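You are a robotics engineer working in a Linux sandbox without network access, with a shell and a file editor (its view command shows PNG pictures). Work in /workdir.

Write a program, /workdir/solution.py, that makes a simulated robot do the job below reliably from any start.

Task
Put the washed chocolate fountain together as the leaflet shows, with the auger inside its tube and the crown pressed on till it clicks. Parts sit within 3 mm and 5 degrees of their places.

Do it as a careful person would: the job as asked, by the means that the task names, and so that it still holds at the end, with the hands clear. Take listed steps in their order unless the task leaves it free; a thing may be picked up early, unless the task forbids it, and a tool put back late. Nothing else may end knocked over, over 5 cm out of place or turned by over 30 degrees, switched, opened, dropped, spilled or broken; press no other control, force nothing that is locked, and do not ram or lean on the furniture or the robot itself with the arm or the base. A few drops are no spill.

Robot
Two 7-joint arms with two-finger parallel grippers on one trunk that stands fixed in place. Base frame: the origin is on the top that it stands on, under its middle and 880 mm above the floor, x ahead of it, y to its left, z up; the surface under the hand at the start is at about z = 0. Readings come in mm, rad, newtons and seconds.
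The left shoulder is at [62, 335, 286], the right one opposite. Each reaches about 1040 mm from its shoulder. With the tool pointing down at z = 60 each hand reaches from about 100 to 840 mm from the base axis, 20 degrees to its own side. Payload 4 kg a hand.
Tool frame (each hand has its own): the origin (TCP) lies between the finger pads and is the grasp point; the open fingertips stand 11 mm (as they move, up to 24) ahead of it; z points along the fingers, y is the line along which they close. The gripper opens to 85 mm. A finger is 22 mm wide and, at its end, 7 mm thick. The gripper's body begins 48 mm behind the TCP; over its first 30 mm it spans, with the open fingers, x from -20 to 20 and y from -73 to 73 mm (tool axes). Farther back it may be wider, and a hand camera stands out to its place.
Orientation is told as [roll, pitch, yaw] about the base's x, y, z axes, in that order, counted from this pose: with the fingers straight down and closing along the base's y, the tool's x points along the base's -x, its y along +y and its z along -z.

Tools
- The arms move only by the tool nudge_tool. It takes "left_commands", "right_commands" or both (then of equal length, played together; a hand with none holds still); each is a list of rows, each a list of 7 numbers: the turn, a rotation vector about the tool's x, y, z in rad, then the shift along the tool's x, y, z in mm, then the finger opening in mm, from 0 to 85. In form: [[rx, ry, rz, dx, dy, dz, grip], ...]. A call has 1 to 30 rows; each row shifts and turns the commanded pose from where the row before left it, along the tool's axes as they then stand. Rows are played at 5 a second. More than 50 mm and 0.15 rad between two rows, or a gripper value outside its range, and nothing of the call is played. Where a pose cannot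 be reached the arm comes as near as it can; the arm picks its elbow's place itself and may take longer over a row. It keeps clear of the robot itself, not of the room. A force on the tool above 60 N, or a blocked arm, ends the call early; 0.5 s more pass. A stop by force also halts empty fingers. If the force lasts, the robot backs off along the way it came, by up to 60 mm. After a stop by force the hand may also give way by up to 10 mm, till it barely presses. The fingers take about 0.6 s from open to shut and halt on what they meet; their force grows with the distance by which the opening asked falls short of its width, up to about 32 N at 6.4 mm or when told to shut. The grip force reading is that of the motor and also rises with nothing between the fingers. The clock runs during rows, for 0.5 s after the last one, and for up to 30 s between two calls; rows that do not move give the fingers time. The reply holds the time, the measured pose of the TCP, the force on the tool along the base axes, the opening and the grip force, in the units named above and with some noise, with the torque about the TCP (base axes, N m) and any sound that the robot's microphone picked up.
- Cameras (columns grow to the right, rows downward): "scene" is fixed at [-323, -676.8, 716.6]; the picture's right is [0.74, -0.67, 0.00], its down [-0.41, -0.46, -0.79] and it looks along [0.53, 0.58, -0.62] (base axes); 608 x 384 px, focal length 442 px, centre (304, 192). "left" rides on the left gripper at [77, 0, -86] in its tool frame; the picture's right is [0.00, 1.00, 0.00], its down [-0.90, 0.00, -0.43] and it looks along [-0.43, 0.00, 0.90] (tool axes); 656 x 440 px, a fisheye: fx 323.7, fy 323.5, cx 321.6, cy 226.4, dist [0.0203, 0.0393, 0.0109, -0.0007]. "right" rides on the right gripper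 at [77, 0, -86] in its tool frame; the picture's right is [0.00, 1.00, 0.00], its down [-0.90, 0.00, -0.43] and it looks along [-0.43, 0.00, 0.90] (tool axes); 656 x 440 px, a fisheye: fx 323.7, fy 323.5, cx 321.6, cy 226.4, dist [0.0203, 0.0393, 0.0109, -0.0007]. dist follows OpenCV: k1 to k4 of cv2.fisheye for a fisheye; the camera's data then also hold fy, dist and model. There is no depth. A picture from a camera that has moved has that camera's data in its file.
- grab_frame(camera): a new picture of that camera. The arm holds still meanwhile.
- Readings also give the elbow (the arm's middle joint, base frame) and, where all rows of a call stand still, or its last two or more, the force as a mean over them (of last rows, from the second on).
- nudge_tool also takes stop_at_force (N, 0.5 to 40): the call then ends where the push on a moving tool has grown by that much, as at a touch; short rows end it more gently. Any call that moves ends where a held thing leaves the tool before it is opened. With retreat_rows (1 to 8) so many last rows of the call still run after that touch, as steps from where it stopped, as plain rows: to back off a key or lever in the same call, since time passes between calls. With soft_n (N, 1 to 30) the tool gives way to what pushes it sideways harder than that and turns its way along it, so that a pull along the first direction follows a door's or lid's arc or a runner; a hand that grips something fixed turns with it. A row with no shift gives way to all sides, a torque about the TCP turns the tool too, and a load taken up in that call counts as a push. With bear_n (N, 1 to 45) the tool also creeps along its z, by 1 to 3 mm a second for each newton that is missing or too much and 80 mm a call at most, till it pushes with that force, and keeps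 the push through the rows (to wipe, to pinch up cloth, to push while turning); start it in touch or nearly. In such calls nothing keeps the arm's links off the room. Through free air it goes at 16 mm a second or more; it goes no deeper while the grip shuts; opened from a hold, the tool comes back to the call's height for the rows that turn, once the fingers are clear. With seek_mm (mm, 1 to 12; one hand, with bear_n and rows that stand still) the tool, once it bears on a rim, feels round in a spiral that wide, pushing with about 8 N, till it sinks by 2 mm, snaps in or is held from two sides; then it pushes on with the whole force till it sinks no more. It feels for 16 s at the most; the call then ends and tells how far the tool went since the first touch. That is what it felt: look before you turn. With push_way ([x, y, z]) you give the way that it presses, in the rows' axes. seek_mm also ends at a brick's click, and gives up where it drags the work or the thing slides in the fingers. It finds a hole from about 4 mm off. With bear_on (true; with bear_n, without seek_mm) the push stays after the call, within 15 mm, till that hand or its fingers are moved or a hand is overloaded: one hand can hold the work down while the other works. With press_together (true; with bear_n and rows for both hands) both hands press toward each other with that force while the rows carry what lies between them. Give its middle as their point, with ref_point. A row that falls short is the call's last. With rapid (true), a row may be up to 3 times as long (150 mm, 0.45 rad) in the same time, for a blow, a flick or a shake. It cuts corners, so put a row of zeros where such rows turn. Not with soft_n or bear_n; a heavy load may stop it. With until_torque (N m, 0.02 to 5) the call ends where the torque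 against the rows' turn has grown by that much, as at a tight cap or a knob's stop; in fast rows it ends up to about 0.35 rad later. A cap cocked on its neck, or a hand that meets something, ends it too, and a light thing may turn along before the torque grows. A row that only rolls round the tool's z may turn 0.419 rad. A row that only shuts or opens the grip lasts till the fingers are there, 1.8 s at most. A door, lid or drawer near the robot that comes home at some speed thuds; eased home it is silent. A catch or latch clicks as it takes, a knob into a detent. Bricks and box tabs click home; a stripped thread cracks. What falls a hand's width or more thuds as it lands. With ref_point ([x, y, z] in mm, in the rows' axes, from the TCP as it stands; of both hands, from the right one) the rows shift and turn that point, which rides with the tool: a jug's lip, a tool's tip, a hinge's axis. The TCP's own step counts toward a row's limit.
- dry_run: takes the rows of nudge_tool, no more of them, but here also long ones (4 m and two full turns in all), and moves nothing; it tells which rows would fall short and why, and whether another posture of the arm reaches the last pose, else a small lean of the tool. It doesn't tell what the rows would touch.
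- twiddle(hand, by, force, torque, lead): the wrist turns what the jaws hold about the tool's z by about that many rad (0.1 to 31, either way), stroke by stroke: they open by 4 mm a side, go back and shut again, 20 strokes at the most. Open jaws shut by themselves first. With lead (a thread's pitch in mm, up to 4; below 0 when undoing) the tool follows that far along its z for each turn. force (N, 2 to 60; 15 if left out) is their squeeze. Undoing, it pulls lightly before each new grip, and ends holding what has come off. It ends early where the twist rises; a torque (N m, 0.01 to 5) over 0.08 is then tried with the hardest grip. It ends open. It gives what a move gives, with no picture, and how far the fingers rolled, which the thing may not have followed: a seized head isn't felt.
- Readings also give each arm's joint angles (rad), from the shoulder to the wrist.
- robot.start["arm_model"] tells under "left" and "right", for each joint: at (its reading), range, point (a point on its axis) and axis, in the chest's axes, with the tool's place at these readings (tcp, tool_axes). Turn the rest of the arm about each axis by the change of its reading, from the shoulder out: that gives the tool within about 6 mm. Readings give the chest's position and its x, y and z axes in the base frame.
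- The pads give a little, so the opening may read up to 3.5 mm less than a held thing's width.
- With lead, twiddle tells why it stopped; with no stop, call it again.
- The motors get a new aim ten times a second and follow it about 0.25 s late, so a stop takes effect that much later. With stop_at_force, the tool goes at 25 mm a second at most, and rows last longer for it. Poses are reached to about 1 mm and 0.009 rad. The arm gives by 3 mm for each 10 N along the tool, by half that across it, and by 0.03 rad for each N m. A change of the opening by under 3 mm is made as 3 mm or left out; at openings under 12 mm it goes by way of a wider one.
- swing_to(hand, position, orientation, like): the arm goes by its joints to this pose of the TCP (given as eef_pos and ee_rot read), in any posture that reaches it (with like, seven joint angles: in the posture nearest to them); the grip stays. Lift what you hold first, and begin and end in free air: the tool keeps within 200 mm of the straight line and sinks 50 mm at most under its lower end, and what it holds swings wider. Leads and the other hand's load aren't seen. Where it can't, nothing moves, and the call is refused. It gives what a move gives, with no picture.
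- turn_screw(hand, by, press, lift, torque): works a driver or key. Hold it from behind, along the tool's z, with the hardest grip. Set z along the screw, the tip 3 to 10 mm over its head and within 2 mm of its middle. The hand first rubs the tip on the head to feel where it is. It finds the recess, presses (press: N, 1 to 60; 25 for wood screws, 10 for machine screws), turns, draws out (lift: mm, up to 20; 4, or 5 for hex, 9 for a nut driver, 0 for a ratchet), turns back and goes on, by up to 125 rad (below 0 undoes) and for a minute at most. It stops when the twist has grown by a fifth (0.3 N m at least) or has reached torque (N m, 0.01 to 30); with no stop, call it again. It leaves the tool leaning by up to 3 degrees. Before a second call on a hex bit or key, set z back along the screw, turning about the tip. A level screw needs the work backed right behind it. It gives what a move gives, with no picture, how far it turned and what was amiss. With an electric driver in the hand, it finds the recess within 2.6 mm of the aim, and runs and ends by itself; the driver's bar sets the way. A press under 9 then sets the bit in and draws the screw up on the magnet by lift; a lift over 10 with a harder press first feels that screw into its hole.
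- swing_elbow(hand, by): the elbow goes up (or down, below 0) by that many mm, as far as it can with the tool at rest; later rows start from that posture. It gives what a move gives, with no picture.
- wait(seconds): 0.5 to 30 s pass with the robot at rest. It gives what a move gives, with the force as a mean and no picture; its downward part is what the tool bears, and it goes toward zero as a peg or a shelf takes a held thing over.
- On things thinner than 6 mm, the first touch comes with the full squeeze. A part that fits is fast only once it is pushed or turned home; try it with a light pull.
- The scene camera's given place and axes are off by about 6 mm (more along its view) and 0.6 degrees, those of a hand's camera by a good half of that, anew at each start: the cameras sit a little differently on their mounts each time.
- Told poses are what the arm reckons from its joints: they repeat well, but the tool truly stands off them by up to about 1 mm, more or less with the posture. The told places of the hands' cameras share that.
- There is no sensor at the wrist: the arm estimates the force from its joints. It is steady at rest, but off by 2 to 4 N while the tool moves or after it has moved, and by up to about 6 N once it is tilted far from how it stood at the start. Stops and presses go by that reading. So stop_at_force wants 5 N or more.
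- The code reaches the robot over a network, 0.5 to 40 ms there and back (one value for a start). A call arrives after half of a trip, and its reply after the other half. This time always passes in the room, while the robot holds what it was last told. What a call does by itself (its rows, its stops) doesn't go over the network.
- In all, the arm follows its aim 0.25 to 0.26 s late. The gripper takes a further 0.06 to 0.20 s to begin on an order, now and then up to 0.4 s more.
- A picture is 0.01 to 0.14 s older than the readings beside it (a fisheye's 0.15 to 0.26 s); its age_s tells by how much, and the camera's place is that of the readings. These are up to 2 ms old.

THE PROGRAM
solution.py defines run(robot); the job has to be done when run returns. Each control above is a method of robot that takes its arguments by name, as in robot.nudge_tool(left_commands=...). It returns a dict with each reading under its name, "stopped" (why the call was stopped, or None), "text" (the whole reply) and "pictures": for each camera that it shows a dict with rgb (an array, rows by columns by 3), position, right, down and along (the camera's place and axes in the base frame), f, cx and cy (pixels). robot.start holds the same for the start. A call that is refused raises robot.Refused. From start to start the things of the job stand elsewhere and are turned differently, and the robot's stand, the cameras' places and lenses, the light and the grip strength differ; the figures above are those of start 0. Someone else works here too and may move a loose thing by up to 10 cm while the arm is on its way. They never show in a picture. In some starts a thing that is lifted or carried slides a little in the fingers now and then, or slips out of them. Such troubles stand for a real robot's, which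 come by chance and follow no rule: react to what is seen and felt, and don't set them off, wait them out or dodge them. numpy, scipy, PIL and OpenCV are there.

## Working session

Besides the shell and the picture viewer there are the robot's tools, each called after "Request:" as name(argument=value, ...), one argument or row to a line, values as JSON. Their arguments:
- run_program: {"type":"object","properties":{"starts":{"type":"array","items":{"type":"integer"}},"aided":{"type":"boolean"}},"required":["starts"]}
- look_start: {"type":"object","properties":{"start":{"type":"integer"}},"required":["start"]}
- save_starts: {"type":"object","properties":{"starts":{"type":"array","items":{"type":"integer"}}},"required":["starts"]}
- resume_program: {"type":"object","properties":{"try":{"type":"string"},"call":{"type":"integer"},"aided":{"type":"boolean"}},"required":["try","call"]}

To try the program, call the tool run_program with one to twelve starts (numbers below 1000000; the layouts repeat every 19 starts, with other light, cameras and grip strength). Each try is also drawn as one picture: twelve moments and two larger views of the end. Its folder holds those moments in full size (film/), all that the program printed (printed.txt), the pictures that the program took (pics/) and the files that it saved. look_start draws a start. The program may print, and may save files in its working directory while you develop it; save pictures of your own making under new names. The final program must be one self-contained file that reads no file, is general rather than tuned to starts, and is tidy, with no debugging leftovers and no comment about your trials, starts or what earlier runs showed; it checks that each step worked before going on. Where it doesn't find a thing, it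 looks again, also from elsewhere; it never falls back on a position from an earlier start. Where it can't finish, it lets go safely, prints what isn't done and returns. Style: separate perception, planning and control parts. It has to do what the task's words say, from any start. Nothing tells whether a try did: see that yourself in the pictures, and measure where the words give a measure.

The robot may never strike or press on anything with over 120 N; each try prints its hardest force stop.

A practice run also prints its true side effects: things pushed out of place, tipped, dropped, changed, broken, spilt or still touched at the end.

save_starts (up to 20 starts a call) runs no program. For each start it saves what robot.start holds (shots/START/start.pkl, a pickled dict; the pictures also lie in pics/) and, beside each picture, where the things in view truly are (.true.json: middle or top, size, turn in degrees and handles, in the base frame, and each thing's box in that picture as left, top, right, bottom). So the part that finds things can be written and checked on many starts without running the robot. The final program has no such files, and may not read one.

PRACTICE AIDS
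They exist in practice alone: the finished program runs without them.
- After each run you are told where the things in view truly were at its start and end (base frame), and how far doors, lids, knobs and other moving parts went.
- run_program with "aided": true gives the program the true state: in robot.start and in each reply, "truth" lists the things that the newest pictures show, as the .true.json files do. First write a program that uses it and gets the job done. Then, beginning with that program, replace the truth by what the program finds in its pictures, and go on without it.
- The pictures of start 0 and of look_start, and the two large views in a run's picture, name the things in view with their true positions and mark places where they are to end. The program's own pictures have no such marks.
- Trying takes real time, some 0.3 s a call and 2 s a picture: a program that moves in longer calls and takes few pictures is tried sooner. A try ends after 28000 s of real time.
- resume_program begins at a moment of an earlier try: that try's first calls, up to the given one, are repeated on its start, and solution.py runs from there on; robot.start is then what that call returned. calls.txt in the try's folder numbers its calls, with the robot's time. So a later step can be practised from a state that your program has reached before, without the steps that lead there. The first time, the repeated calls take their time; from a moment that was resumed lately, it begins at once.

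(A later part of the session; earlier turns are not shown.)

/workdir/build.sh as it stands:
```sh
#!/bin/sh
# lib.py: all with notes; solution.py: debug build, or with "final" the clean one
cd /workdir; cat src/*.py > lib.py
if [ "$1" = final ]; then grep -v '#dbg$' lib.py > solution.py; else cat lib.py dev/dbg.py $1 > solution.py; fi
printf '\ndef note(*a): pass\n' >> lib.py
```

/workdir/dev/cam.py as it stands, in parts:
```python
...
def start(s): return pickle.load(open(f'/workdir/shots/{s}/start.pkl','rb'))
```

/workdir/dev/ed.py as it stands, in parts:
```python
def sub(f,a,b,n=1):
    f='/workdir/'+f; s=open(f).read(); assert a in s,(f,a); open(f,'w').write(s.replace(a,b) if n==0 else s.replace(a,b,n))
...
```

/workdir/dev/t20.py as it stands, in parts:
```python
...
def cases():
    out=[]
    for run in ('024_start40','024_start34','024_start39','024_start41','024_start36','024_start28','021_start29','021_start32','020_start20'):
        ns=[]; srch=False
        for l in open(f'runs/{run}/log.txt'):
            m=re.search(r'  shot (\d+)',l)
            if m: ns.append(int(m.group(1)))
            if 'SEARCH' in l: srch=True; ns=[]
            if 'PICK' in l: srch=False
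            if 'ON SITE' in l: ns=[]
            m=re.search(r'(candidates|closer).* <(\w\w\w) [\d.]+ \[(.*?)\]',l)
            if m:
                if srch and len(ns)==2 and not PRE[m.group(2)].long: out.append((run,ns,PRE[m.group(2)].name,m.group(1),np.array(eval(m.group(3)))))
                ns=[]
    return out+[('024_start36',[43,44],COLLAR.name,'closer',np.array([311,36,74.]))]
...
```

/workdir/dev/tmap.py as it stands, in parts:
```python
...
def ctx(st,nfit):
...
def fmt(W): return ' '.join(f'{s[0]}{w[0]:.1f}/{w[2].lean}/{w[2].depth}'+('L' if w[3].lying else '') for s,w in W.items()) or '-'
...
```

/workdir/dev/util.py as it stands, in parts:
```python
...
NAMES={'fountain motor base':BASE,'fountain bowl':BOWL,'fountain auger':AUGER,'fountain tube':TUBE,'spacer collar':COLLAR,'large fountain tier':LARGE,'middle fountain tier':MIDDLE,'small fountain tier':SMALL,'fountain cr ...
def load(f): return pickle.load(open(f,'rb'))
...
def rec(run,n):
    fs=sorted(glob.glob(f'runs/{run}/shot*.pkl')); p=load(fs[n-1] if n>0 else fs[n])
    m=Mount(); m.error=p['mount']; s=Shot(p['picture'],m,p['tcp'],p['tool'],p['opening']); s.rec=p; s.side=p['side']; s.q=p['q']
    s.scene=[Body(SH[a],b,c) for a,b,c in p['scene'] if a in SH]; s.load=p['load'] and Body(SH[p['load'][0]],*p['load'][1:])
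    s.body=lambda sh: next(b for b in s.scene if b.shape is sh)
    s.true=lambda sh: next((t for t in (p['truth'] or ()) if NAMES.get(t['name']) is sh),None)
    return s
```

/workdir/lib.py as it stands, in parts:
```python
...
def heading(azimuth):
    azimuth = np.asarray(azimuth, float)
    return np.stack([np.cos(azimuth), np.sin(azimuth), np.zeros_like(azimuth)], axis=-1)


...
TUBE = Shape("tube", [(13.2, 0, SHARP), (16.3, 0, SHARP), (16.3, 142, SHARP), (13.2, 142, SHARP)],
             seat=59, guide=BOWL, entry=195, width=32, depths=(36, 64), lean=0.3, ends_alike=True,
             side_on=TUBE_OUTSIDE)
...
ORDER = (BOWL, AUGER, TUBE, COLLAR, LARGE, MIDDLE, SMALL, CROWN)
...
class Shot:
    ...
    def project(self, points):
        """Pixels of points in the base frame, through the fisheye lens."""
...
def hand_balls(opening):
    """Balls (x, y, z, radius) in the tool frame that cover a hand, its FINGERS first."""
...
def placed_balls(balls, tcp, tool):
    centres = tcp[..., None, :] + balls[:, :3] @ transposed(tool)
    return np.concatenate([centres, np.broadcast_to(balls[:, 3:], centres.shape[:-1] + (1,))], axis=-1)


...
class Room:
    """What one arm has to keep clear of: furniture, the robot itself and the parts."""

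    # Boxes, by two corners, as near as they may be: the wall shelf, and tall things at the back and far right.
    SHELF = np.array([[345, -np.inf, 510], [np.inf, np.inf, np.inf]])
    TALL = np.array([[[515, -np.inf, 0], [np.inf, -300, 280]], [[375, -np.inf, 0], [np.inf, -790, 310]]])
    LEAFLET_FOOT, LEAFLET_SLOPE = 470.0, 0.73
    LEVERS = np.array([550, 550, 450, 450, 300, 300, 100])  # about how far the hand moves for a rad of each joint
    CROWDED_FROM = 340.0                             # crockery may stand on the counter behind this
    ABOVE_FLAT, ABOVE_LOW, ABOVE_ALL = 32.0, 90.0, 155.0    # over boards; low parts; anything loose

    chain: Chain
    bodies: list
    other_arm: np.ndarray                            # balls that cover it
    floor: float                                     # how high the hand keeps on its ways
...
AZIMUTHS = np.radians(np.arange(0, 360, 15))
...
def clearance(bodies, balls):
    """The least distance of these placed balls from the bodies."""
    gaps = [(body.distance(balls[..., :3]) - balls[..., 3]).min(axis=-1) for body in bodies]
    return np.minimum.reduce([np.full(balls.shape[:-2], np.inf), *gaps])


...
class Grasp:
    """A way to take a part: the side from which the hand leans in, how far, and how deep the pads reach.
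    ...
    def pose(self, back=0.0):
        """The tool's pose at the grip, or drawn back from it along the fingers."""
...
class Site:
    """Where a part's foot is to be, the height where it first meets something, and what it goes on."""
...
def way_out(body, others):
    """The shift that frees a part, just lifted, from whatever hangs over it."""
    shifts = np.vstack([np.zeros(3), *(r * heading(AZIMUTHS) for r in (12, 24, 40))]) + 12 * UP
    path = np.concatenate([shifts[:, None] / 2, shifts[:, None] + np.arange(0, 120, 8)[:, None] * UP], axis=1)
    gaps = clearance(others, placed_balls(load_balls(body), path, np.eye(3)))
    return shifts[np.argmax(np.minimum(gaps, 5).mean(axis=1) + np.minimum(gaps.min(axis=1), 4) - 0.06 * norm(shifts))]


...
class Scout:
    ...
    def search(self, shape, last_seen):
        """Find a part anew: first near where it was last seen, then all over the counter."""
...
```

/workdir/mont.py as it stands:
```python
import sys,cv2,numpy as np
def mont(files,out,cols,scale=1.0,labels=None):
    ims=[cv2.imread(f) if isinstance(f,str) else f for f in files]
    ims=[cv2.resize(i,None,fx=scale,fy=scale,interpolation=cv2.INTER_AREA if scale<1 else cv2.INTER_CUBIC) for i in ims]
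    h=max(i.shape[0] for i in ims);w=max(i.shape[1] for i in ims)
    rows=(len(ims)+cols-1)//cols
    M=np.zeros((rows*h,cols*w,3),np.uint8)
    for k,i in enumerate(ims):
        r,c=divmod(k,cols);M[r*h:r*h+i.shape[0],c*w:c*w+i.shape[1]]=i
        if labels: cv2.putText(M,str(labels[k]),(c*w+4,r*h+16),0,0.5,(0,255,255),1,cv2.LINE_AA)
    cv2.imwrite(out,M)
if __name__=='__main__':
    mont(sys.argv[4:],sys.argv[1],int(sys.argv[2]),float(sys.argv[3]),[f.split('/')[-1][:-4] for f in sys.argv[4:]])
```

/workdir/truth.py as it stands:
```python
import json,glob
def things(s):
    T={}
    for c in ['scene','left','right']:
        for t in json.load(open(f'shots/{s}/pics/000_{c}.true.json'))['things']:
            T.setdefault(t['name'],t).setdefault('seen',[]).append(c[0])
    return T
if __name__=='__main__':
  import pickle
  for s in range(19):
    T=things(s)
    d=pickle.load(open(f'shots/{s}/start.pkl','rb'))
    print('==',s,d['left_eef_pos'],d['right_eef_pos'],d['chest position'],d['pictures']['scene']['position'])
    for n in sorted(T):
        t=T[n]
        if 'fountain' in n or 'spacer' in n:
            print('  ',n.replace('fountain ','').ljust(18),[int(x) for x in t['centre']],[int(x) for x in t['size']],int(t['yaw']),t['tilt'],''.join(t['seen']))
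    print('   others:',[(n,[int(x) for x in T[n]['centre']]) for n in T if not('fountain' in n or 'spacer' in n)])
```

View /workdir/v/a.png

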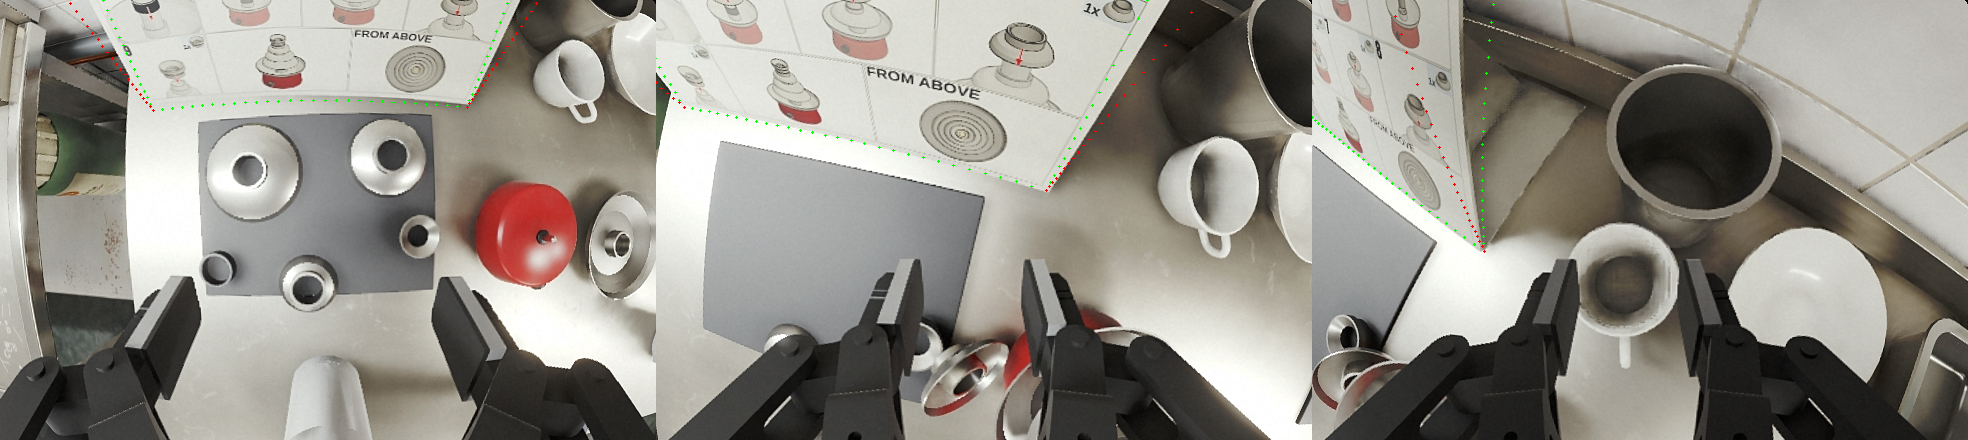

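```bash
cd /workdir; export OMP_NUM_THREADS=1; cat > dev/t30.py <<'E'
from util import *
import re
seen={}
for run in sorted(glob.glob('runs/*start*')):
    st=int(re.search(r'start(\d+)',run).group(1))%19
    if st in seen and len(seen[st])>=10: continue
    d=seen.setdefault(st,{})
    for f in sorted(glob.glob(run+'/shot*.pkl'))[:10]:
        p=load(f)
        for t in p.get('truth') or ():
            if 'leaflet' in t['name'] or t['name'] in NAMES: d.setdefault(t['name'],t)
for st in range(19):
    d=seen.setdefault(st,{})
    for f in glob.glob(f'shots/{st}/pics/*.true.json'):
        dd=json.load(open(f)); dd=dd if isinstance(dd,list) else dd.get('things',dd)
        for t in dd:
            if 'leaflet' in t['name'] or t['name'] in NAMES: d.setdefault(t['name'],t)
    l=d.get('chocolate fountain leaflet')
    print(st,l and (l['centre'][0]-96.5,l['centre'][1]-210,l['centre'][1]+210),[(NAMES[n].name[:3],int(t['centre'][0]+NAMES[n].radius),int(t['centre'][1])) for n,t in d.items() if n in NAMES and t['centre'][0]+NAMES[n].radius>370])
s=rec('025_start44',84); img=np.ascontiguousarray(s.picture['rgb'][...,::-1])
for k,c in ((0.5,(0,0,255)),(0.58,(255,0,0)),(0.66,(0,255,0))):
    for p in s.project(np.linspace((436,146,0),(436+k*265,146,265),30)): cv2.circle(img,(int(p[0]),int(p[1])),1,c,-1)
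cv2.imwrite('v/a.png',cv2.resize(img[:270,:330],None,fx=2.5,fy=2.5))
E
python3 dev/t30.py; cat src/46_transfer.py
```

```text
0 (483.5, 90.0, 510.0) [('bow', 383, -199), ('lar', 457, 379), ('mid', 445, 191)]
1 (483.5, 90.0, 510.0) [('tub', 442, -321), ('lar', 464, 331), ('mid', 448, 205)]
2 (482.5, 79.0, 499.0) [('mot', 408, 13), ('bow', 407, -183), ('lar', 443, 363), ('mid', 442, 203)]
3 (483.5, 90.0, 510.0) [('mot', 416, 51), ('lar', 445, 381), ('mid', 440, 221)]
4 (429.5, 94.0, 514.0) [('lar', 397, 415), ('mid', 377, 293)]
5 (433.5, 40.0, 460.0) [('tub', 370, -387), ('lar', 395, 320), ('mid', 373, 187)]
6 (435.5, 146.0, 566.0) [('tub', 377, -280), ('lar', 402, 418), ('mid', 407, 258)]
7 (435.5, 160.0, 580.0) [('lar', 413, 411), ('mid', 377, 269)]
8 (479.5, 188.0, 608.0) [('bow', 429, -95), ('tub', 382, -436), ('lar', 451, 518), ('mid', 439, 281)]
9 (483.5, 90.0, 510.0) [('tub', 397, -401), ('lar', 447, 363), ('mid', 444, 204)]
10 (481.5, 103.0, 523.0) [('bow', 404, -179), ('tub', 410, -338), ('lar', 440, 371), ('mid', 450, 212)]
11 (477.5, 75.0, 495.0) [('tub', 379, -534), ('lar', 442, 374), ('mid', 420, 186)]
12 (483.5, 77.0, 497.0) [('lar', 448, 394), ('mid', 421, 214)]
13 None [('lar', 410, 448), ('mid', 397, 306)]
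14 (486.5, 103.0, 523.0) [('mot', 416, -23), ('bow', 373, -217), ('lar', 457, 358), ('mid', 448, 205)]
15 (483.5, 90.0, 510.0) [('bow', 371, -190), ('lar', 445, 363), ('mid', 457, 205)]
16 (483.5, 86.0, 506.0) [('bow', 377, -193), ('lar', 430, 370), ('mid', 434, 210)]
17 (483.5, 90.0, 510.0) [('mot', 405, 2), ('lar', 444, 354), ('mid', 417, 195)]
18 (483.5, 90.0, 510.0) [('lar', 464, 391), ('mid', 428, 202)]


LEANS = (0.0, 0.2, 0.4, 0.6, 0.85, 1.05, 1.3, 1.55)
AZIMUTHS = np.radians(np.arange(0, 360, 15))
SPARE_OPENING = 15.0                             # the open fingers stand this much wider than a part


def raised(tcp, tool, balls, height):
    """The pose lifted, if need be, till all these balls are above the height."""
    z, radii = np.moveaxis(placed_balls(balls, tcp, tool)[..., 2:], -1, 0)
    return tcp + UP * np.maximum(height - (z - radii).min(axis=-1), 0)[..., None], tool


def clearance(bodies, balls):
    """The least distance of these placed balls from the bodies."""
    gaps = [(body.distance(balls[..., :3]) - balls[..., 3]).min(axis=-1) for body in bodies]
    return np.minimum.reduce([np.full(balls.shape[:-2], np.inf), *gaps])


@dataclass
class Grasp:
    """A way to take a part: the side from which the hand leans in, how far, and how deep the pads reach.

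    With a lean below zero the hand is rolled over, so that its camera is nearer the part's foot.
    """
    body: Body
    toward: np.ndarray
    lean: float
    depth: float
    lying: bool                                      # whether the part lies now, or is to be laid down
    from_foot: bool = False                          # whether lean and depth count from the other end
    run_up: float = 75.0                             # between the hand's first and last look at the part

    def pose(self, back=0.0):
        """The tool's pose at the grip, or drawn back from it along the fingers."""
        end = self.body.flipped() if self.from_foot else self.body
        axis, lean = end.axis, abs(self.lean)
        toward = unit(self.toward - axis * (self.toward @ axis)[..., None])
        tool = tool_axes(toward, axis, np.full(toward.shape[:-1], lean))
        c, s = np.cos(lean), max(np.sin(lean), 1e-6)
        rise = 0.35 * self.depth
        inside = (min(22 * c, rise * c / s) - min(30 * s, rise * s / c)) / 2
        if self.lying:
            inside = max(inside, 22 * c - 8)         # the pads end 8 mm under a lying part's axis
        lowest_corner = end.top - self.depth * axis - inside * toward
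        tcp = lowest_corner - tool @ [-11.0, 0.0, fingertip(self.body.shape.width) + back]
        return tcp, tool * [-1, -1, 1] if self.lean < 0 else tool

    @property
    def stand_offs(self):
        """How far back the hand takes its first and its last look at the part."""
        last = 22 + min(self.depth / np.cos(self.lean), 38)
        return last + self.run_up, last


@dataclass
class Site:
    """Where a part's foot is to be, the height where it first meets something, and what it goes on."""
    foot: np.ndarray
    entry: float
    stack: list
    dislike: float = 0.0
    lying: bool = False

    def standing(self, held):
        """What is to stand upright here: a held part, or a flat thing that covers it as it lies."""
        if not self.lying:
            return held
        up = unit(held.axis * held.axis[2] - UP)
        return Body(LYING, held.middle - held.shape.radius * up, up)

    def at(self, height):
        return self.foot + UP * (np.asarray(height, float)[..., None] - self.foot[2])

    def above(self, room):
        return self.at(max(self.entry + 18, room.travel_height))

    def holds(self, body):
        """Whether a part at this pose is home."""
        offset = body.foot - self.foot
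        return body.tilt < 0.08 and norm(offset[:2]) < 5 and abs(offset[2]) < body.shape.slack + 0.3


def carrying_pose(held, foot, like):
    """The pose, near the axes `like`, that stands a held part upright with its foot here."""
    tool = shortest_turn(like @ held.axis, UP) @ like
    return foot - tool @ held.foot, tool


def lowest_reach(held, site):
    """How low a held part's foot can go before the hand itself would meet the stack."""
    heights = np.linspace(site.entry, site.foot[2], 60)
    balls = placed_balls(hand_balls(held.shape.width)[FINGERS:], *carrying_pose(held, site.at(heights), TOOL_DOWN))
    return heights[max(np.cumprod(clearance(site.stack, balls) > 6).sum() - 1, 0)]


def path_cost(room, legs, balls):
    """What it costs to take a hand low along these postures: infinite if it could meet something."""
    q = np.concatenate(legs)
    gap = room.gap(q, balls[FINGERS:], Room.ABOVE_FLAT).min(axis=0)
    fingers = placed_balls(balls[:FINGERS], *room.chain.forward(q)[:2])
    gap = np.minimum(gap, clearance(room.bodies, fingers).min(axis=0))
    on_counter = (fingers[..., 2] - fingers[..., 3]).min(axis=(0, 2)) < 3
    cost = 0.004 * np.maximum(28 - gap, 0) ** 2 + 0.015 * room.crowding(q, balls).max(axis=0)
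    return np.where((gap < 3) | on_counter, np.inf, cost)


def plan_placing(room, start, held, site, aside=np.zeros(3)):
    """Postures, best first, from which a held part can be put on the site; and their costs.

    They stand off from over the site by `aside`, in the tool's axes.
    """
    axis, held = held.axis, site.standing(held)
    empty = hand_balls(held.shape.width + SPARE_OPENING)
    tcp, tool = carrying_pose(held, site.above(room), turn(UP * AZIMUTHS[:, None]) @ TOOL_DOWN)
    index, q = room.chain.postures(tcp + tool @ aside, tool)
    laden = np.vstack([hand_balls(held.shape.width), load_balls(held)])
    usable = room.gap(q, laden) > 10
    index, q = index[usable], q[usable]
    if not len(q):
        return q, np.zeros(0)
    tcp, tool = tcp[index], tool[index]
    drop = lowest_reach(held, site) - site.foot[2]
    down = tcp - site.above(room) + site.foot + drop * UP, tool
    clear = max(site.above(room)[2], site.foot[2] + held.shape.height + 25)
    legs, cost = rehearse(room.chain, q, [(tcp, tool), down, raised(*down, empty, clear)])
    cost += path_cost(room.without(*(body.shape for body in site.stack)), legs, empty)
    cost += 0.03 * drop + (0 if start is None else 0.25 * norm(q - start))
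    if site.lying:                                   # it is best stood up again by an arm that its top points to
        far_shoulder = np.abs(room.chain.shoulder) * [1, -np.sign(site.foot[1]), 0]
        cost += 1.2 * angle_between(tool @ axis, unit(far_shoulder - site.foot))
    order = np.argsort(cost)[:np.isfinite(cost).sum()]
    return q[order], cost[order]


def grasps(body, lying, failed_leans):
    """The grasps to consider, each from all sides at once, as (dislike, grasp); the most liked first."""
    shape, options = body.shape, []
    ends = [(body, False)]
    if body.tilt > 1:
        ends.append((body.flipped(), False) if shape is COLLAR else (body, True))
    leans = (*LEANS, *-np.array(LEANS[3:])) if lying else LEANS
    depths = (*shape.depths, 20, 50, 85) if lying and shape.long else shape.depths
    sides = turn(body.axis * AZIMUTHS[:, None]) @ unit(np.cross(body.axis, np.cross(body.axis, UP + [1e-3, 0, 0])))
    for lean, depth, (end, from_foot) in itertools.product(leans, depths, ends):
        dislike = 2.5 * abs(abs(lean) - (1.05 if lying else shape.lean)) + 0.5 * (lean < 0)
        dislike += 0.3 * depths.index(depth) + 0.7 * failed_leans.count(lean)
        if lean not in shape.blind_leans:
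            options.append((dislike, Grasp(end, sides, lean, depth, lying, from_foot)))
    return sorted(options, key=lambda option: option[0])


def way_out(body, others):
    """The shift that frees a part, just lifted, from whatever hangs over it."""
    shifts = np.vstack([np.zeros(3), *(r * heading(AZIMUTHS) for r in (12, 24, 40))]) + 12 * UP
    path = np.concatenate([shifts[:, None] / 2, shifts[:, None] + np.arange(0, 120, 8)[:, None] * UP], axis=1)
    gaps = clearance(others, placed_balls(load_balls(body), path, np.eye(3)))
    return shifts[np.argmax(np.minimum(gaps, 5).mean(axis=1) + np.minimum(gaps.min(axis=1), 4) - 0.06 * norm(shifts))]


def plan_taking(room, start, grasp):
    """From where a grasp can be made: its sides, postures to begin with, postures after the lift, costs."""
    body = grasp.body
    empty = hand_balls(body.shape.width + SPARE_OPENING)
    tcp, tool = grasp.pose()
    on_hand = placed_balls(empty, tcp, tool)
    sides = np.flatnonzero((tool[:, 2, 2] < -0.42) & (clearance([body], on_hand) > 0.5)
                           & (clearance(room.bodies, on_hand) > 2) & (on_hand[..., 2].min(axis=1) > 6))
    first_look = grasp.pose(grasp.stand_offs[0])[0]
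    index, q = room.chain.postures(*raised(first_look[sides], tool[sides], empty, room.travel_height))
    usable = room.gap(q, empty) > 10
    sides, q = sides[index[usable]], q[usable]
    if not len(q):
        return sides, q, q, np.zeros(0)
    grip = tcp[sides], tool[sides]
    freed = grip[0] + way_out(body, room.bodies), grip[1]
    lifted = raised(*freed, load_balls(body.in_tool(tcp[0], tool[0])), room.lift_height(body.middle))
    legs, cost = rehearse(room.chain, q, [(first_look[sides], grip[1]), grip, freed, lifted])
    cost += path_cost(room, legs, empty) + 0.15 * norm(q - start)
    return tuple(values[np.isfinite(cost)] for values in (sides, q, legs[-1][-1], cost))


def plan_pick(room, start, body, sites, failed_leans=()):
    """Ways to take a loose part and put it on one of the sites: (cost, posture, grasp, site), best first."""
    room, ways = room.without(body.shape), []

    def promising(cost):
        return not ways or cost < min(way[0] for way in ways)

    for dislike, grasp in grasps(body, body.tilt > 1 or sites[0].lying, failed_leans):
        if not promising(dislike + 1):
            break
        sides, postures, lifted, costs = plan_taking(room, start, grasp)
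        if not len(sides):                           # under the shelf the hand has to keep low
            dislike, grasp = dislike + 2, replace(grasp, run_up=25.0)
            sides, postures, lifted, costs = plan_taking(replace(room, floor=Room.ABOVE_FLAT + 10), start, grasp)
        held = grasp.body.in_tool(*(values[0] for values in grasp.pose()))
        for site in sites if len(sides) else ():
            if (site.lying or not grasp.from_foot) and promising(dislike + costs.min() + site.dislike + 0.3):
                placings, placing_costs = plan_placing(room, None, held, site)
                if len(placings):
                    onward = (placing_costs + 0.3 * norm(placings - lifted[:, None])).min(axis=1)
                    ways += [(cost, q, replace(grasp, toward=grasp.toward[side]), site) for cost, q, side
                             in zip(dislike + site.dislike + costs + onward, postures, sides)]
    return sorted(ways, key=lambda way: way[0])


def side_steps(shot, held, above, guide):
    """Steps aside from over the site, in the tool's axes, to see the guide past a load; with costs, best first."""
    tcp, tool = carrying_pose(held, above, TOOL_DOWN)
    steps = np.vstack([np.zeros(3), *(r * heading(AZIMUTHS[::2]) for r in (50, 70, 95, 130, 180, 240))])
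    rim = (guide.middle if guide.shape is BASE else guide.top) + heading(AZIMUTHS) * (guide.shape.radius + 7)
    points = ((rim - steps[:, None] - tcp) @ tool).reshape(-1, 3)
    eye = (shot.eye - shot.tcp) @ shot.axes
    seen = shot.shows(shot.tcp + points @ shot.axes.T) & ~held.shape.hides(held.local(points), held.local(eye))
    costs = 0.015 * norm(steps) - 10 * seen.reshape(len(steps), -1).mean(axis=1)
    return [(costs[i] - costs.min(), steps[i] @ tool) for i in np.argsort(costs)]


def plan_approach(room, start, shot, held, site, guide):
    """Postures, best first, beside the site, that show the guide and from which a part can be fitted."""
    here, ways = room.chain.forward(start)[0], []
    for dislike, aside in side_steps(shot, held, site.above(room), guide)[:40]:
        if ways and dislike > 0.8:
            break
        postures, costs = plan_placing(room, start, held, site, aside)
        note('CARRY aside', aside, dislike, costs[:1])  #dbg
        ways += zip(dislike + costs + 0.004 * norm(room.chain.forward(postures)[0] - here), postures)
    return [q for _, q in sorted(ways, key=lambda way: way[0])]


def free_spots(shots, bodies, radius, near_to):
    """Bare places on the counter that these shots show, where a part could be stood; best first."""
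    spots = np.array([(x, y, 0.0) for x in range(170, 341, 15) for y in range(-480, 481, 15)])
    patch = np.vstack([r * heading(AZIMUTHS) for r in np.linspace(4, radius + 13, 8)])
    unevenness = np.full(len(spots), np.inf)
    for shot in shots:
        where = shot.index(shot.project(spots[:, None] + patch))
        grey = cv2.GaussianBlur(shot.rgb.mean(axis=2), (0, 0), 1.2)[where] / shot.ground.mean()
        shown = shot.free[where].all(axis=1) & (np.abs(np.log(grey.mean(axis=1))) < 0.5)
        unevenness[shown] = np.minimum(unevenness, np.ptp(grey, axis=1) / grey.mean(axis=1))[shown]
    room = np.minimum.reduce([body.distance(spots + z * UP) for body in bodies for z in (10, 80)])
    bare = (unevenness < 0.3 + 0.003 * radius) & (room > radius + 30)
    cost = 8 * unevenness - 0.02 * np.minimum(room, radius + 95)
    cost += 0.003 * norm(spots - near_to) + 0.01 * np.abs(spots[:, 0] - 290)
    chosen = []
    for spot in spots[bare][np.argsort(cost[bare])]:
        if all(norm(spot - other) > 50 for other in chosen):
            chosen.append(spot)
    return chosen
```

View /workdir/v/a.png

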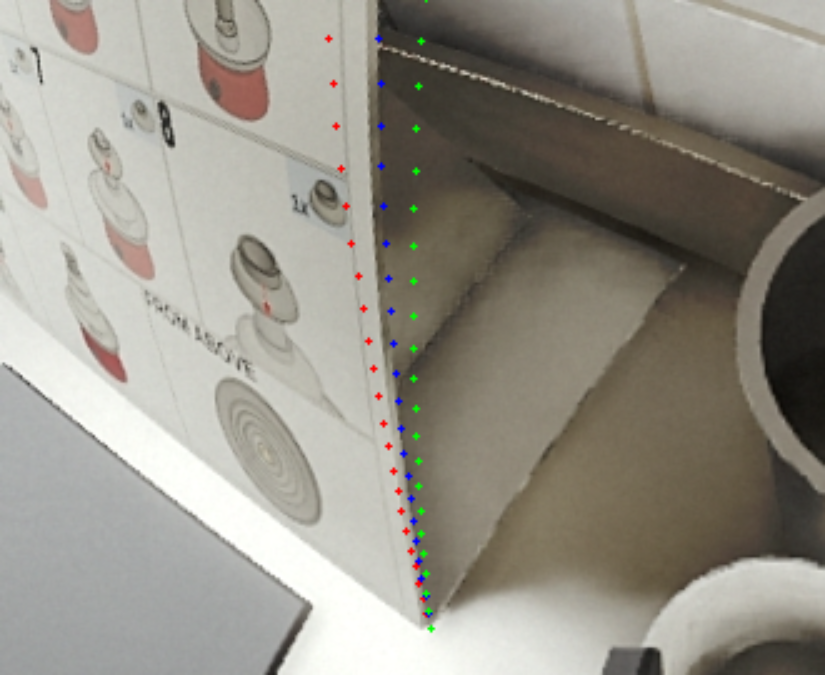

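```bash
cd /workdir; for f in runs/0[0-2]*/log.txt; do grep -H -A3 "slipped out\|slipped (made)" $f | grep -E "TROUBLE.*slipped|SEARCH" | cut -c6-190 | sed 's/\/log.txt//' ; done | awk '/TROUBLE/{t=$0; next} {if(t!="") {split($0,a,"SEARCH"); sub(/ TROUBLE the /," ",t); sub(/ hand/,"",t); n=index(a[2],"<"); print t, substr(a[2],n)}; t=""}' | cut -c1-150; ls runs | wc -l; cat dev/tmap.py
```

```text
016_start12:197 auger slipped out of the right <aug 0.52 [214.1,-254.7,246.5] t12.8 err[-41.9,-111.7,235.5] T90>
017_start16:435 small tier slipped out of the left <sma 0.52 [302.6,238.9,146.7] t3.3 err[16.6,-24.1,123.7]>
017_start8:218 auger slipped out of the left <aug 0.52 [249.0,-0.6,247.6] t0.9 err[-107.0,-32.6,236.6] T90>
018_start1:136 bowl slipped (made) <bow 0.51 [269.0,208.3,188.4] t0.4 err[1.0,-70.7,134.4]>
018_start1:255 auger slipped (made) <aug 0.48 [256.9,-65.2,267.4] t3.8 err[-122.1,98.8,256.4] T90>
018_start11:175 bowl slipped (made) <bow 0.47 [327.7,63.3,199.7] t2.9 err[-154.3,75.3,149.7] T155>
018_start16:147 bowl slipped (made) <bow 0.48 [338.8,265.5,188.1] t0.4 err[10.8,29.5,148.1] T20>
018_start16:262 auger slipped (made) <aug 0.46 [298.3,-111.7,308.3] t8.9 err[-84.7,-47.7,297.3] T90>
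018_start8:245 bowl slipped (made) <bow 0.56 [323.0,140.7,231.9] t12.0 err[-116.0,-2.3,215.9]>
019_start1:238 auger slipped (made) <aug 0.49 [238.5,-277.0,251.5] t13.9 err[55.5,4.0,240.5] T90>
019_start11:205 auger slipped (made) <aug 0.52 [300.0,-308.5,215.3] t9.8 err[25.0,-64.5,204.3] T90>
019_start11:272 auger slipped out of the right <aug 0.60 [200.2,-359.8,175.0] t0.3 err[24.2,91.2,163.0] T90>
019_start11:480 tube slipped (made) <tub 0.42 [268.1,8.0,284.1] t0.2 err[986.1,-49.0,1147.1] T90>
019_start16:184 auger slipped out of the right <aug 0.56 [240.2,-160.4,191.3] t11.0 err[5.2,-91.4,180.3] T90>
019_start8:175 bowl slipped out of the right <bow 0.00 [346.1,-94.8,95.8] t0.2 err[1.1,1.2,79.8]>
019_start8:217 bowl slipped out of the right <bow 0.59 [230.1,-124.4,124.3] t0.3 err[5.1,-18.4,108.3]>
019_start8:316 auger slipped (made) <aug 0.54 [276.6,-33.7,188.4] t2.0 err[-86.4,-38.7,177.4] T90>
020_start20:391 small tier slipped out of the left <sma 0.00 [280.4,290.2,122.6] t0.3 err[-5.6,-1.8,99.6]>
020_start21:309 large tier slipped out of the left <lar 0.49 [338.9,14.4,123.2] t0.1 err[-0.1,0.4,9.2]>
020_start27:233 auger slipped out of the left <aug 0.52 [254.7,-281.9,178.9] t3.7 err[-1.3,-55.9,163.9] T94>
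021_start29:716 small tier slipped out of the left <sma 0.00 [277.1,290.5,122.7] t0.3 err[-29.9,-23.5,99.7]>
021_start32:277 spacer collar slipped out of the right <spa 0.00 [193.0,462.6,102.3] t14.3 err[-3.0,-0.4,87.3] T16>
024_start28:333 middle tier slipped out of the right <mid 0.00 [395.3,203.2,95.0] t0.3 err[-1.7,1.2,72.0]>
024_start34:348 spacer collar slipped out of the right <spa 0.64 [308.4,-470.8,283.7] t30.5 err[337.4,468.2,262.7] T90>
024_start36:237 tube slipped out of the left <tub 0.00 [298.5,-433.9,177.8] t0.5 err[-0.5,-3.9,98.8]>
024_start36:366 spacer collar slipped (made) <spa 0.53 [305.1,42.5,228.7] t0.2 err[-5.9,5.5,154.7] T15>
024_start39:300 large tier slipped (made) <lar 0.57 [249.4,103.1,233.0] t0.1 err[1.4,-0.9,128.0] T36>
024_start40:459 crown slipped (made) <cro 0.59 [309.7,-38.0,229.9] t0.3 err[297.7,210.0,217.9]>
024_start41:460 small tier slipped (made) <sma 0.55 [306.6,88.6,233.7] t0.1 err[52.6,88.6,218.7]>
025_start36:270 spacer collar slipped (made) <spa 0.55 [304.9,41.4,228.0] t0.3 err[-62.1,20.4,148.0] T90>
025_start42:216 tube slipped out of the right <tub 0.37 [215.3,-112.7,224.3] t38.1 err[-30.7,63.3,207.3] T90>
025_start42:309 tube slipped out of the right <tub 0.00 [335.7,-93.7,144.4] t0.2 err[-1.3,8.3,73.4]>
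025_start43:302 tube slipped (made) <tub 0.44 [235.9,-160.0,283.6] t0.2 err[53.9,111.0,266.6] T90>
025_start44:152 auger slipped (made) <aug 0.39 [249.9,30.2,241.2] t0.6 err[-53.1,-30.8,155.2] T82>
025_start44:474 middle tier slipped (made) <mid 0.49 [207.2,128.1,233.3] t0.2 err[75.2,-58.9,218.3] T180>
025_start44:558 middle tier slipped out of the right <mid 0.00 [131.9,186.7,48.8] t4.9 err[-3.1,-14.3,33.8] T180>
025_start44:658 middle tier slipped out of the right <mid 0.34 [203.7,231.0,187.7] t10.8 err[-55.3,48.0,159.7] T131>
91
from tplan import *
from multiprocessing import Pool
def ctx(st,nfit):
    d,C,B,T=setup(st); O={s:b.middle*[1,1,0] for s,b in B.items()}
    q={s:plan_parking(Room(C[s],[],[],155),np.array(d[s+'_joint angles']),hand_balls(85))[0] for s in C}
    def outline(s):
        tcp,tool,p,_=C[s].forward(q[s]); b=placed_balls(hand_balls(85),tcp,tool); return np.vstack([b[b[:,3]>15],arm_balls(p)])
    for sh in ORDER[:nfit]: B[sh]=Body(sh,B[BASE].foot+sh.seat*UP)
    def best(body,sites,floor):
        W={side:plan_pick(Room(C[side],list(B.values()),outline('left' if side=='right' else 'right'),floor),q[side],body,sites) for side in C}
        return {s:w[0] for s,w in W.items() if w}
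    return B,O,best
def fmt(W): return ' '.join(f'{s[0]}{w[0]:.1f}/{w[2].lean}/{w[2].depth}'+('L' if w[3].lying else '') for s,w in W.items()) or '-'
def one(a):
    x,y=a; B,O,best=ctx(11,2); del B[TUBE]; t=time.time()
    return f'{x},{y}: '+' | '.join(f'{az}: '+fmt(best(rested(TUBE,np.pi/2,np.radians(az),0).shifted([x,y,0]),[Site(np.array([x,y,0.]),12.,[])],90)) for az in range(0,360,45))+f' {time.time()-t:.0f}s'
if __name__=='__main__':
  with Pool(2) as p: print('\n'.join(p.map(one,[(x,y) for x in (200,290) for y in (-180,-260,-400)])))
```

```bash
cd /workdir; export OMP_NUM_THREADS=1; cat dev/tplan.py | head -60; nproc; free -m
```

```text
from util import *
import sys
def setup(st):
    d=load(f'shots/{st}/start.pkl'); T=TR.things(st)
    C={s:Chain(d['arm_model'][s],np.array(d['chest position']),np.array(d['chest axes'])) for s in ('left','right')}
    B={NAMES[n]:tbody(t) for n,t in T.items() if n in NAMES}
    off={4:(-50,50),6:(-50,50),7:(-50,50),13:(-50,50),5:(-50,-50),8:(0,100)}.get(st,(0,0))
    B[BEAKER]=Body(BEAKER,np.array([450.+off[0],-560+off[1],0]))
    return d,C,B,T
if __name__=='__main__':
  for st in map(int,sys.argv[1:]):
    d,C,B,T=setup(st)
    if len(B)<10: print(st,'missing',[s.name for s in ORDER if s not in B])
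    q={s:plan_parking(Room(C[s],[],[],155),np.array(d[s+'_joint angles']),hand_balls(85))[0] for s in C}
    def outline(s):
        tcp,tool,p,_=C[s].forward(q[s]); b=placed_balls(hand_balls(85),tcp,tool); return np.vstack([b[b[:,3]>15],arm_balls(p)])
    stack=[B[BASE]]; line=f'{st}:'; t0=time.time()
    for sh in ORDER:
        site=Site(B[BASE].foot+sh.seat*UP,sh.entry,list(stack))
        if sh in B:
          W={side:plan_pick(Room(C[side],list(B.values()),outline('left' if side=='right' else 'right'),155 if sh in (BOWL,AUGER) else 90),q[side],B[sh],site) for side in C}
          side=min(W,key=lambda s:W[s][0][0]+0.6*((s=='left')!=(B[sh].middle[1]>0)) if W[s] else 99); w=W[side]
          if w:
            g=w[0][2]; held=g.body.in_tool(*g.pose())
            line+=f' {sh.name[:3]} {side[0].upper()}{w[0][0]:.1f} l{g.lean}'+(f' d{lowest_reach(held,site)-sh.seat:.0f}' if lowest_reach(held,site)>sh.seat else '')+'|'
          else: line+=f' {sh.name[:3]} NONE|'
        B[sh]=Body(sh,site.foot); stack.append(B[sh])
    print(line,f'{time.time()-t0:.0f}s',flush=True)
1
               total        used        free      shared  buff/cache   available
Mem:            3984         353        3120          13         747        3631
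Swap:              0           0           0
```

```bash
cd /workdir; export OMP_NUM_THREADS=1; sed -i 's/B\[sh\],site) for side/B[sh],[site]) for side/' dev/tplan.py; (cd dev; cat > p29.py <<'E'
from ed import *
sub('40_kin','LEAFLET_FOOT, LEAFLET_SLOPE = 470.0, 0.73','LEAFLET_FOOT, LEAFLET_SLOPE = 425.0, 0.57      # the leaflet leans back from here, at the nearest')
E
cat ed.py); python3 dev/tplan.py $(seq 0 18) > v/plan_old.txt; cat v/plan_old.txt
```

```text
def sub(f,a,b,n=1):
    f='/workdir/'+f; s=open(f).read(); assert a in s,(f,a); open(f,'w').write(s.replace(a,b) if n==0 else s.replace(a,b,n))
def between(f,a,b,new):
    f='/workdir/'+f; s=open(f).read(); i=s.index(a); j=s.index(b,i) if b else len(s); open(f,'w').write(s[:i]+new+s[j:])
0: bow R1.8 l0.4| aug R2.8 l0.2| tub R2.6 l1.05| spa L2.5 l0.85| lar R2.8 l0.6 d14| mid R1.9 l0.6| sma L1.3 l0.6| cro R0.8 l0.2| 5s
1: bow R1.6 l0.2| aug R2.0 l0.2| tub L2.8 l0.6| spa L3.0 l0.85| lar R2.8 l0.6 d14| mid R1.9 l0.6| sma L1.4 l0.6| cro R2.0 l0.2| 5s
2: bow R2.3 l0.4| aug R4.2 l0.85| tub R1.9 l0.6| spa L2.5 l0.85| lar R2.7 l0.6 d14| mid R1.8 l0.6| sma L1.4 l0.6| cro R1.4 l0.4| 5s
3: bow R2.1 l0.4| aug R4.1 l0.85| tub R2.7 l0.6| spa L2.7 l0.85| lar R2.7 l0.6 d14| mid R1.9 l0.6| sma L1.3 l0.6| cro L1.7 l0.4| 4s
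4: bow L1.1 l0.2| aug L1.6 l0.2| tub L2.0 l-1.05| spa L2.6 l0.85| lar R2.0 l0.6 d14| mid R1.0 l0.6| sma L2.0 l0.6| cro R0.7 l0.2| 6s
5: bow L0.9 l0.2| aug R2.1 l0.2| tub L1.9 l0.4| spa L2.8 l0.85| lar L2.2 l0.6 d14| mid L1.2 l0.6| sma L0.8 l0.6| cro R0.8 l0.2| 4s
6: bow R1.2 l0.2| aug R2.1 l0.0| tub R2.2 l0.4| spa L2.6 l0.85| lar R2.1 l0.6 d14| mid R1.4 l0.6| sma L1.6 l0.6| cro R0.7 l0.2| 4s
7: bow L0.9 l0.2| aug R2.4 l0.2| tub R2.3 l1.05| spa L3.1 l0.85| lar R2.2 l0.6 d14| mid L1.6 l0.6| sma L1.6 l0.6| cro R0.8 l0.2| 6s
8: bow R2.0 l0.4| aug L1.6 l0.2| tub NONE| spa L2.8 l0.85| lar L3.6 l0.6 d14| mid R1.8 l0.6| sma R0.9 l0.6| cro R0.7 l0.2| 7s
9: bow R1.6 l0.2| aug R2.1 l0.0| tub R2.8 l0.4| spa L2.6 l0.85| lar R2.7 l0.6 d14| mid R1.9 l0.6| sma L1.2 l0.6| cro L1.4 l0.2| 4s
10: bow R2.0 l0.4| aug R2.4 l0.2| tub L2.5 l0.4| spa L3.0 l0.85| lar R2.6 l0.6 d14| mid L2.5 l0.6| sma L1.1 l0.6| cro R1.4 l0.2| 4s
11: bow R1.5 l0.2| aug R2.0 l0.2| tub NONE| spa L2.8 l0.85| lar R2.6 l0.6 d14| mid R1.7 l0.6| sma L1.3 l0.6| cro R0.7 l0.2| 7s
12: bow NONE| aug R2.3 l0.2| tub R3.1 l-1.05| spa L2.6 l0.85| lar R2.7 l0.6 d14| mid R1.5 l0.6| sma L1.3 l0.6| cro R0.7 l0.2| 7s
13: bow R1.4 l0.2| aug L1.6 l0.2| tub R2.2 l0.4| spa R2.7 l0.85| lar L3.0 l0.6 d14| mid R1.7 l0.6| sma L1.3 l0.6| cro R0.8 l0.2| 4s
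14: bow L1.9 l0.4| aug R4.1 l0.85| tub R2.8 l0.6| spa L2.8 l0.85| lar L3.4 l0.6 d14| mid L2.7 l0.6| sma L1.2 l0.6| cro L1.7 l0.4| 5s
15: bow R1.6 l0.4| aug R2.0 l0.0| tub L1.9 l0.4| spa L3.1 l0.85| lar R2.6 l0.6 d14| mid L2.5 l0.6| sma L1.2 l0.6| cro R1.1 l0.2| 5s
16: bow R1.7 l0.4| aug R2.2 l0.2| tub L2.7 l-1.05| spa L2.6 l0.85| lar R2.4 l0.6 d14| mid R1.7 l0.6| sma L1.2 l0.6| cro R0.7 l0.2| 8s
17: bow L1.2 l0.2| aug L3.7 l0.85| tub L2.2 l0.6| spa L2.7 l0.85| lar R2.7 l0.6 d14| mid R1.5 l0.6| sma L1.2 l0.6| cro L1.7 l0.4| 5s
18: bow L1.0 l0.2| aug R2.1 l0.2| tub R2.2 l0.4| spa L3.2 l0.85| lar R2.9 l0.6 d14| mid R1.6 l0.6| sma L1.0 l0.6| cro R0.8 l0.2| 4s
```

```bash
cd /workdir; export OMP_NUM_THREADS=1; (cd dev; sed -i "s#'40_kin'#'src/40_kin.py'#" p29.py; python3 p29.py); ./build.sh; python3 dev/tplan.py $(seq 0 18) > v/plan_new.txt; diff <(sed 's/ [0-9]*s$//' v/plan_old.txt) <(sed 's/ [0-9]*s$//' v/plan_new.txt)
cat > dev/t31.py <<'E'
from tmap import *
import lib
for nfit in (5,4):
  B,O,best=ctx(0,nfit); sh=ORDER[nfit-1]; body=B[sh]
  others=[b for s,b in B.items() if s is not sh]
  for lean in (0.6,0.7,0.78,0.85,1.05,1.3):
    for depth in (5,7,9.5,11):
      g=Grasp(body,heading(AZIMUTHS),lean,depth,False); tcp,tool=g.pose(); balls=placed_balls(hand_balls(57),tcp,tool)
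      print(sh.name,lean,depth,'self %.1f'%clearance([body],balls).max(),'others',[(b.shape.name[:3],round(float(clearance([b],balls).max()),1)) for b in others if clearance([b],balls).max()<8])
E
python3 dev/t31.py
```

```text
11c11
< 10: bow R2.0 l0.4| aug R2.4 l0.2| tub L2.5 l0.4| spa L3.0 l0.85| lar R2.6 l0.6 d14| mid L2.5 l0.6| sma L1.1 l0.6| cro R1.4 l0.2|
---
> 10: bow R2.0 l0.4| aug R2.4 l0.2| tub L2.5 l0.4| spa L3.0 l0.85| lar R2.6 l0.6 d14| mid R2.0 l0.6| sma L1.1 l0.6| cro R1.4 l0.2|
15c15
< 14: bow L1.9 l0.4| aug R4.1 l0.85| tub R2.8 l0.6| spa L2.8 l0.85| lar L3.4 l0.6 d14| mid L2.7 l0.6| sma L1.2 l0.6| cro L1.7 l0.4|
---
> 14: bow L1.9 l0.4| aug R4.1 l0.85| tub R2.8 l0.6| spa L2.8 l0.85| lar L3.5 l0.6 d14| mid L2.7 l0.6| sma L1.2 l0.6| cro L1.7 l0.4|
large tier 0.6 5 self 7.7 others [('tub', 2.2)]
large tier 0.6 7 self 7.3 others [('tub', 2.4)]
large tier 0.6 9.5 self 6.6 others [('tub', 2.8)]
large tier 0.6 11 self 5.1 others [('tub', 2.9)]
large tier 0.7 5 self 7.7 others []
large tier 0.7 7 self 7.3 others []
large tier 0.7 9.5 self 6.6 others []
large tier 0.7 11 self 5.1 others []
large tier 0.78 5 self 7.6 others []
large tier 0.78 7 self 7.2 others []
large tier 0.78 9.5 self 6.3 others []
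large tier 0.78 11 self 4.8 others []
large tier 0.85 5 self 7.6 others []
large tier 0.85 7 self 7.2 others []
large tier 0.85 9.5 self 6.3 others []
large tier 0.85 11 self 4.8 others []
large tier 1.05 5 self 7.7 others []
large tier 1.05 7 self 7.1 others []
large tier 1.05 9.5 self 5.6 others []
large tier 1.05 11 self 4.1 others []
large tier 1.3 5 self 7.2 others []
large tier 1.3 7 self 6.8 others []
large tier 1.3 9.5 self 4.3 others []
large tier 1.3 11 self 2.8 others []
spacer collar 0.6 5 self 7.4 others [('aug', 6.6), ('tub', 2.2)]
spacer collar 0.6 7 self 7.0 others [('aug', 6.8), ('tub', 2.4)]
spacer collar 0.6 9.5 self 6.8 others [('aug', 7.2), ('tub', 2.8)]
spacer collar 0.6 11 self 6.9 others [('aug', 7.3), ('tub', 2.9)]
spacer collar 0.7 5 self 7.4 others []
spacer collar 0.7 7 self 7.1 others []
spacer collar 0.7 9.5 self 6.8 others []
spacer collar 0.7 11 self 6.9 others []
spacer collar 0.78 5 self 7.4 others []
spacer collar 0.78 7 self 7.1 others []
spacer collar 0.78 9.5 self 6.9 others []
spacer collar 0.78 11 self 6.9 others []
spacer collar 0.85 5 self 7.4 others []
spacer collar 0.85 7 self 7.0 others []
spacer collar 0.85 9.5 self 6.9 others []
spacer collar 0.85 11 self 6.9 others []
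spacer collar 1.05 5 self 7.3 others []
spacer collar 1.05 7 self 6.9 others []
spacer collar 1.05 9.5 self 6.9 others []
spacer collar 1.05 11 self 6.8 others []
spacer collar 1.3 5 self 7.0 others []
spacer collar 1.3 7 self 6.8 others []
spacer collar 1.3 9.5 self 6.8 others []
spacer collar 1.3 11 self 6.8 others []
```

```bash
cd /workdir; export OMP_NUM_THREADS=1; cat > dev/t31.py <<'E'
from tmap import *
import lib
for st in (0,4,8):
 for nfit in (6,5,4,3):
  B,O,best=ctx(st,nfit); sh=ORDER[nfit-1]; body=B[sh]
  print(st,sh.name,way_out(body,[b for s,b in B.items() if s is not sh]),fmt(best(body,[Site(O[sh] if sh is not TUBE else np.array([250,-250,0.]),22.,[])],90)))
E
python3 dev/t31.py; grep -nE "PICK|TROUBLE|SET DOWN|way out|MOVED|pressed" runs/025_start38/log.txt | cut -c1-170 | sed -n 8,40p
```

```text
0 middle tier [23.18  6.21 12.  ] l4.3/0.6/9.5 r3.1/0.6/9.5
0 large tier [23.18  6.21 12.  ] -
0 spacer collar [-38.64  10.35  12.  ] r4.2/0.85/11
0 tube [40.  0. 12.] l2.7/0.4/36 r2.5/0.4/36
4 middle tier [23.18  6.21 12.  ] l3.2/0.6/9.5 r2.1/0.6/9.5
4 large tier [23.18  6.21 12.  ] -
4 spacer collar [-38.64  10.35  12.  ] r3.8/0.85/11
4 tube [40.  0. 12.] l3.0/0.4/64 r3.0/0.6/36
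8 middle tier [23.18  6.21 12.  ] l4.7/0.6/9.5 r2.9/0.6/9.5
8 large tier [23.18  6.21 12.  ] -
8 spacer collar [-38.64  10.35  12.  ] r4.4/0.85/11
8 tube [40.  0. 12.] l3.0/0.4/36 r3.2/0.6/36
255:429 PICK middle tier right cost 1.59 lean 0.60 depth 9.50 toward [1.0,-0.0,0.0]   
297:476 PICK small tier left cost 1.02 lean 0.60 depth 9.50 toward [-0.4,0.9,-0.0]   
334:508 PICK crown left cost 1.09 lean 0.20 depth 16 toward [0.1,1.0,0.0]   
374:536 pressed 14.00 [0.3,3.1,13.0] False
383:551 pressed 36.00 [-1.4,4.9,32.8] False
391:566   MOVED fountain tube [290.0, 27.0, 130.0] [290.0, 23.0, 131.0] T 180 176
392:566   MOVED middle fountain tier [290.0, 27.0, 144.0] [290.0, 22.0, 144.0] T 0 1
393:566   MOVED small fountain tier [290.0, 27.0, 174.0] [290.0, 20.0, 174.0] T 0 1
394:566   MOVED fountain crown [290.0, 27.0, 202.0] [291.0, 17.0, 205.0] T 0 11
395:566 pressed 36.00 [2.7,-0.5,14.9] False
396:569   MOVED small fountain tier [289.0, 19.0, 174.0] [290.0, 24.0, 174.0] T 2 0
397:569   MOVED fountain crown [290.0, 16.0, 205.0] [291.0, 23.0, 205.0] T 11 9
400:573 PICK crown left cost 1.78 lean 0.20 depth 16 toward [0.7,0.7,0.0]   
410:581 way out [34.6,-20.0,12.0]
411:582   MOVED fountain motor base [290.0, 26.0, 40.0] [294.0, 24.0, 45.0] T 0 6
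412:582   MOVED fountain bowl [290.0, 27.0, 71.0] [297.0, 23.0, 76.0] T 0 6
413:582   MOVED fountain auger [290.0, 26.0, 127.0] [307.0, 16.0, 132.0] T 1 12
414:582   MOVED fountain tube [290.0, 25.0, 130.0] [308.0, 15.0, 136.0] T 179 167
415:582   MOVED spacer collar [290.0, 26.0, 89.0] [300.0, 21.0, 96.0] T 0 11
416:582   MOVED large fountain tier [290.0, 25.0, 114.0] [305.0, 17.0, 120.0] T 0 11
417:582   MOVED middle fountain tier [290.0, 25.0, 144.0] [311.0, 13.0, 149.0] T 0 11
418:582   MOVED small fountain tier [290.0, 24.0, 174.0] [317.0, 9.0, 178.0] T 0 11
419:583   MOVED fountain motor base [294.0, 24.0, 45.0] [290.0, 26.0, 40.0] T 6 0
420:583   MOVED fountain bowl [297.0, 23.0, 76.0] [290.0, 27.0, 71.0] T 6 0
421:583   MOVED fountain auger [307.0, 16.0, 132.0] [291.0, 27.0, 127.0] T 12 1
422:583   MOVED fountain tube [308.0, 15.0, 136.0] [292.0, 27.0, 131.0] T 167 178
423:583   MOVED spacer collar [300.0, 21.0, 96.0] [290.0, 28.0, 89.0] T 11 0
424:583   MOVED large fountain tier [305.0, 17.0, 120.0] [291.0, 27.0, 114.0] T 11 0
425:583   MOVED middle fountain tier [311.0, 13.0, 149.0] [292.0, 27.0, 144.0] T 11 0
426:583   MOVED small fountain tier [317.0, 9.0, 178.0] [293.0, 27.0, 174.0] T 11 0
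429:585   MOVED small fountain tier [293.0, 27.0, 174.0] [289.0, 28.0, 174.0] T 0 0
436:596 SET DOWN <cro 0.55 [288.1,200.6,25.9] t0.2 err[0.1,-6.4,-6.1] T75>
439:606 PICK small tier left cost 2.17 lean 0.60 depth 9.50 toward [1.0,-0.0,0.0]   
```

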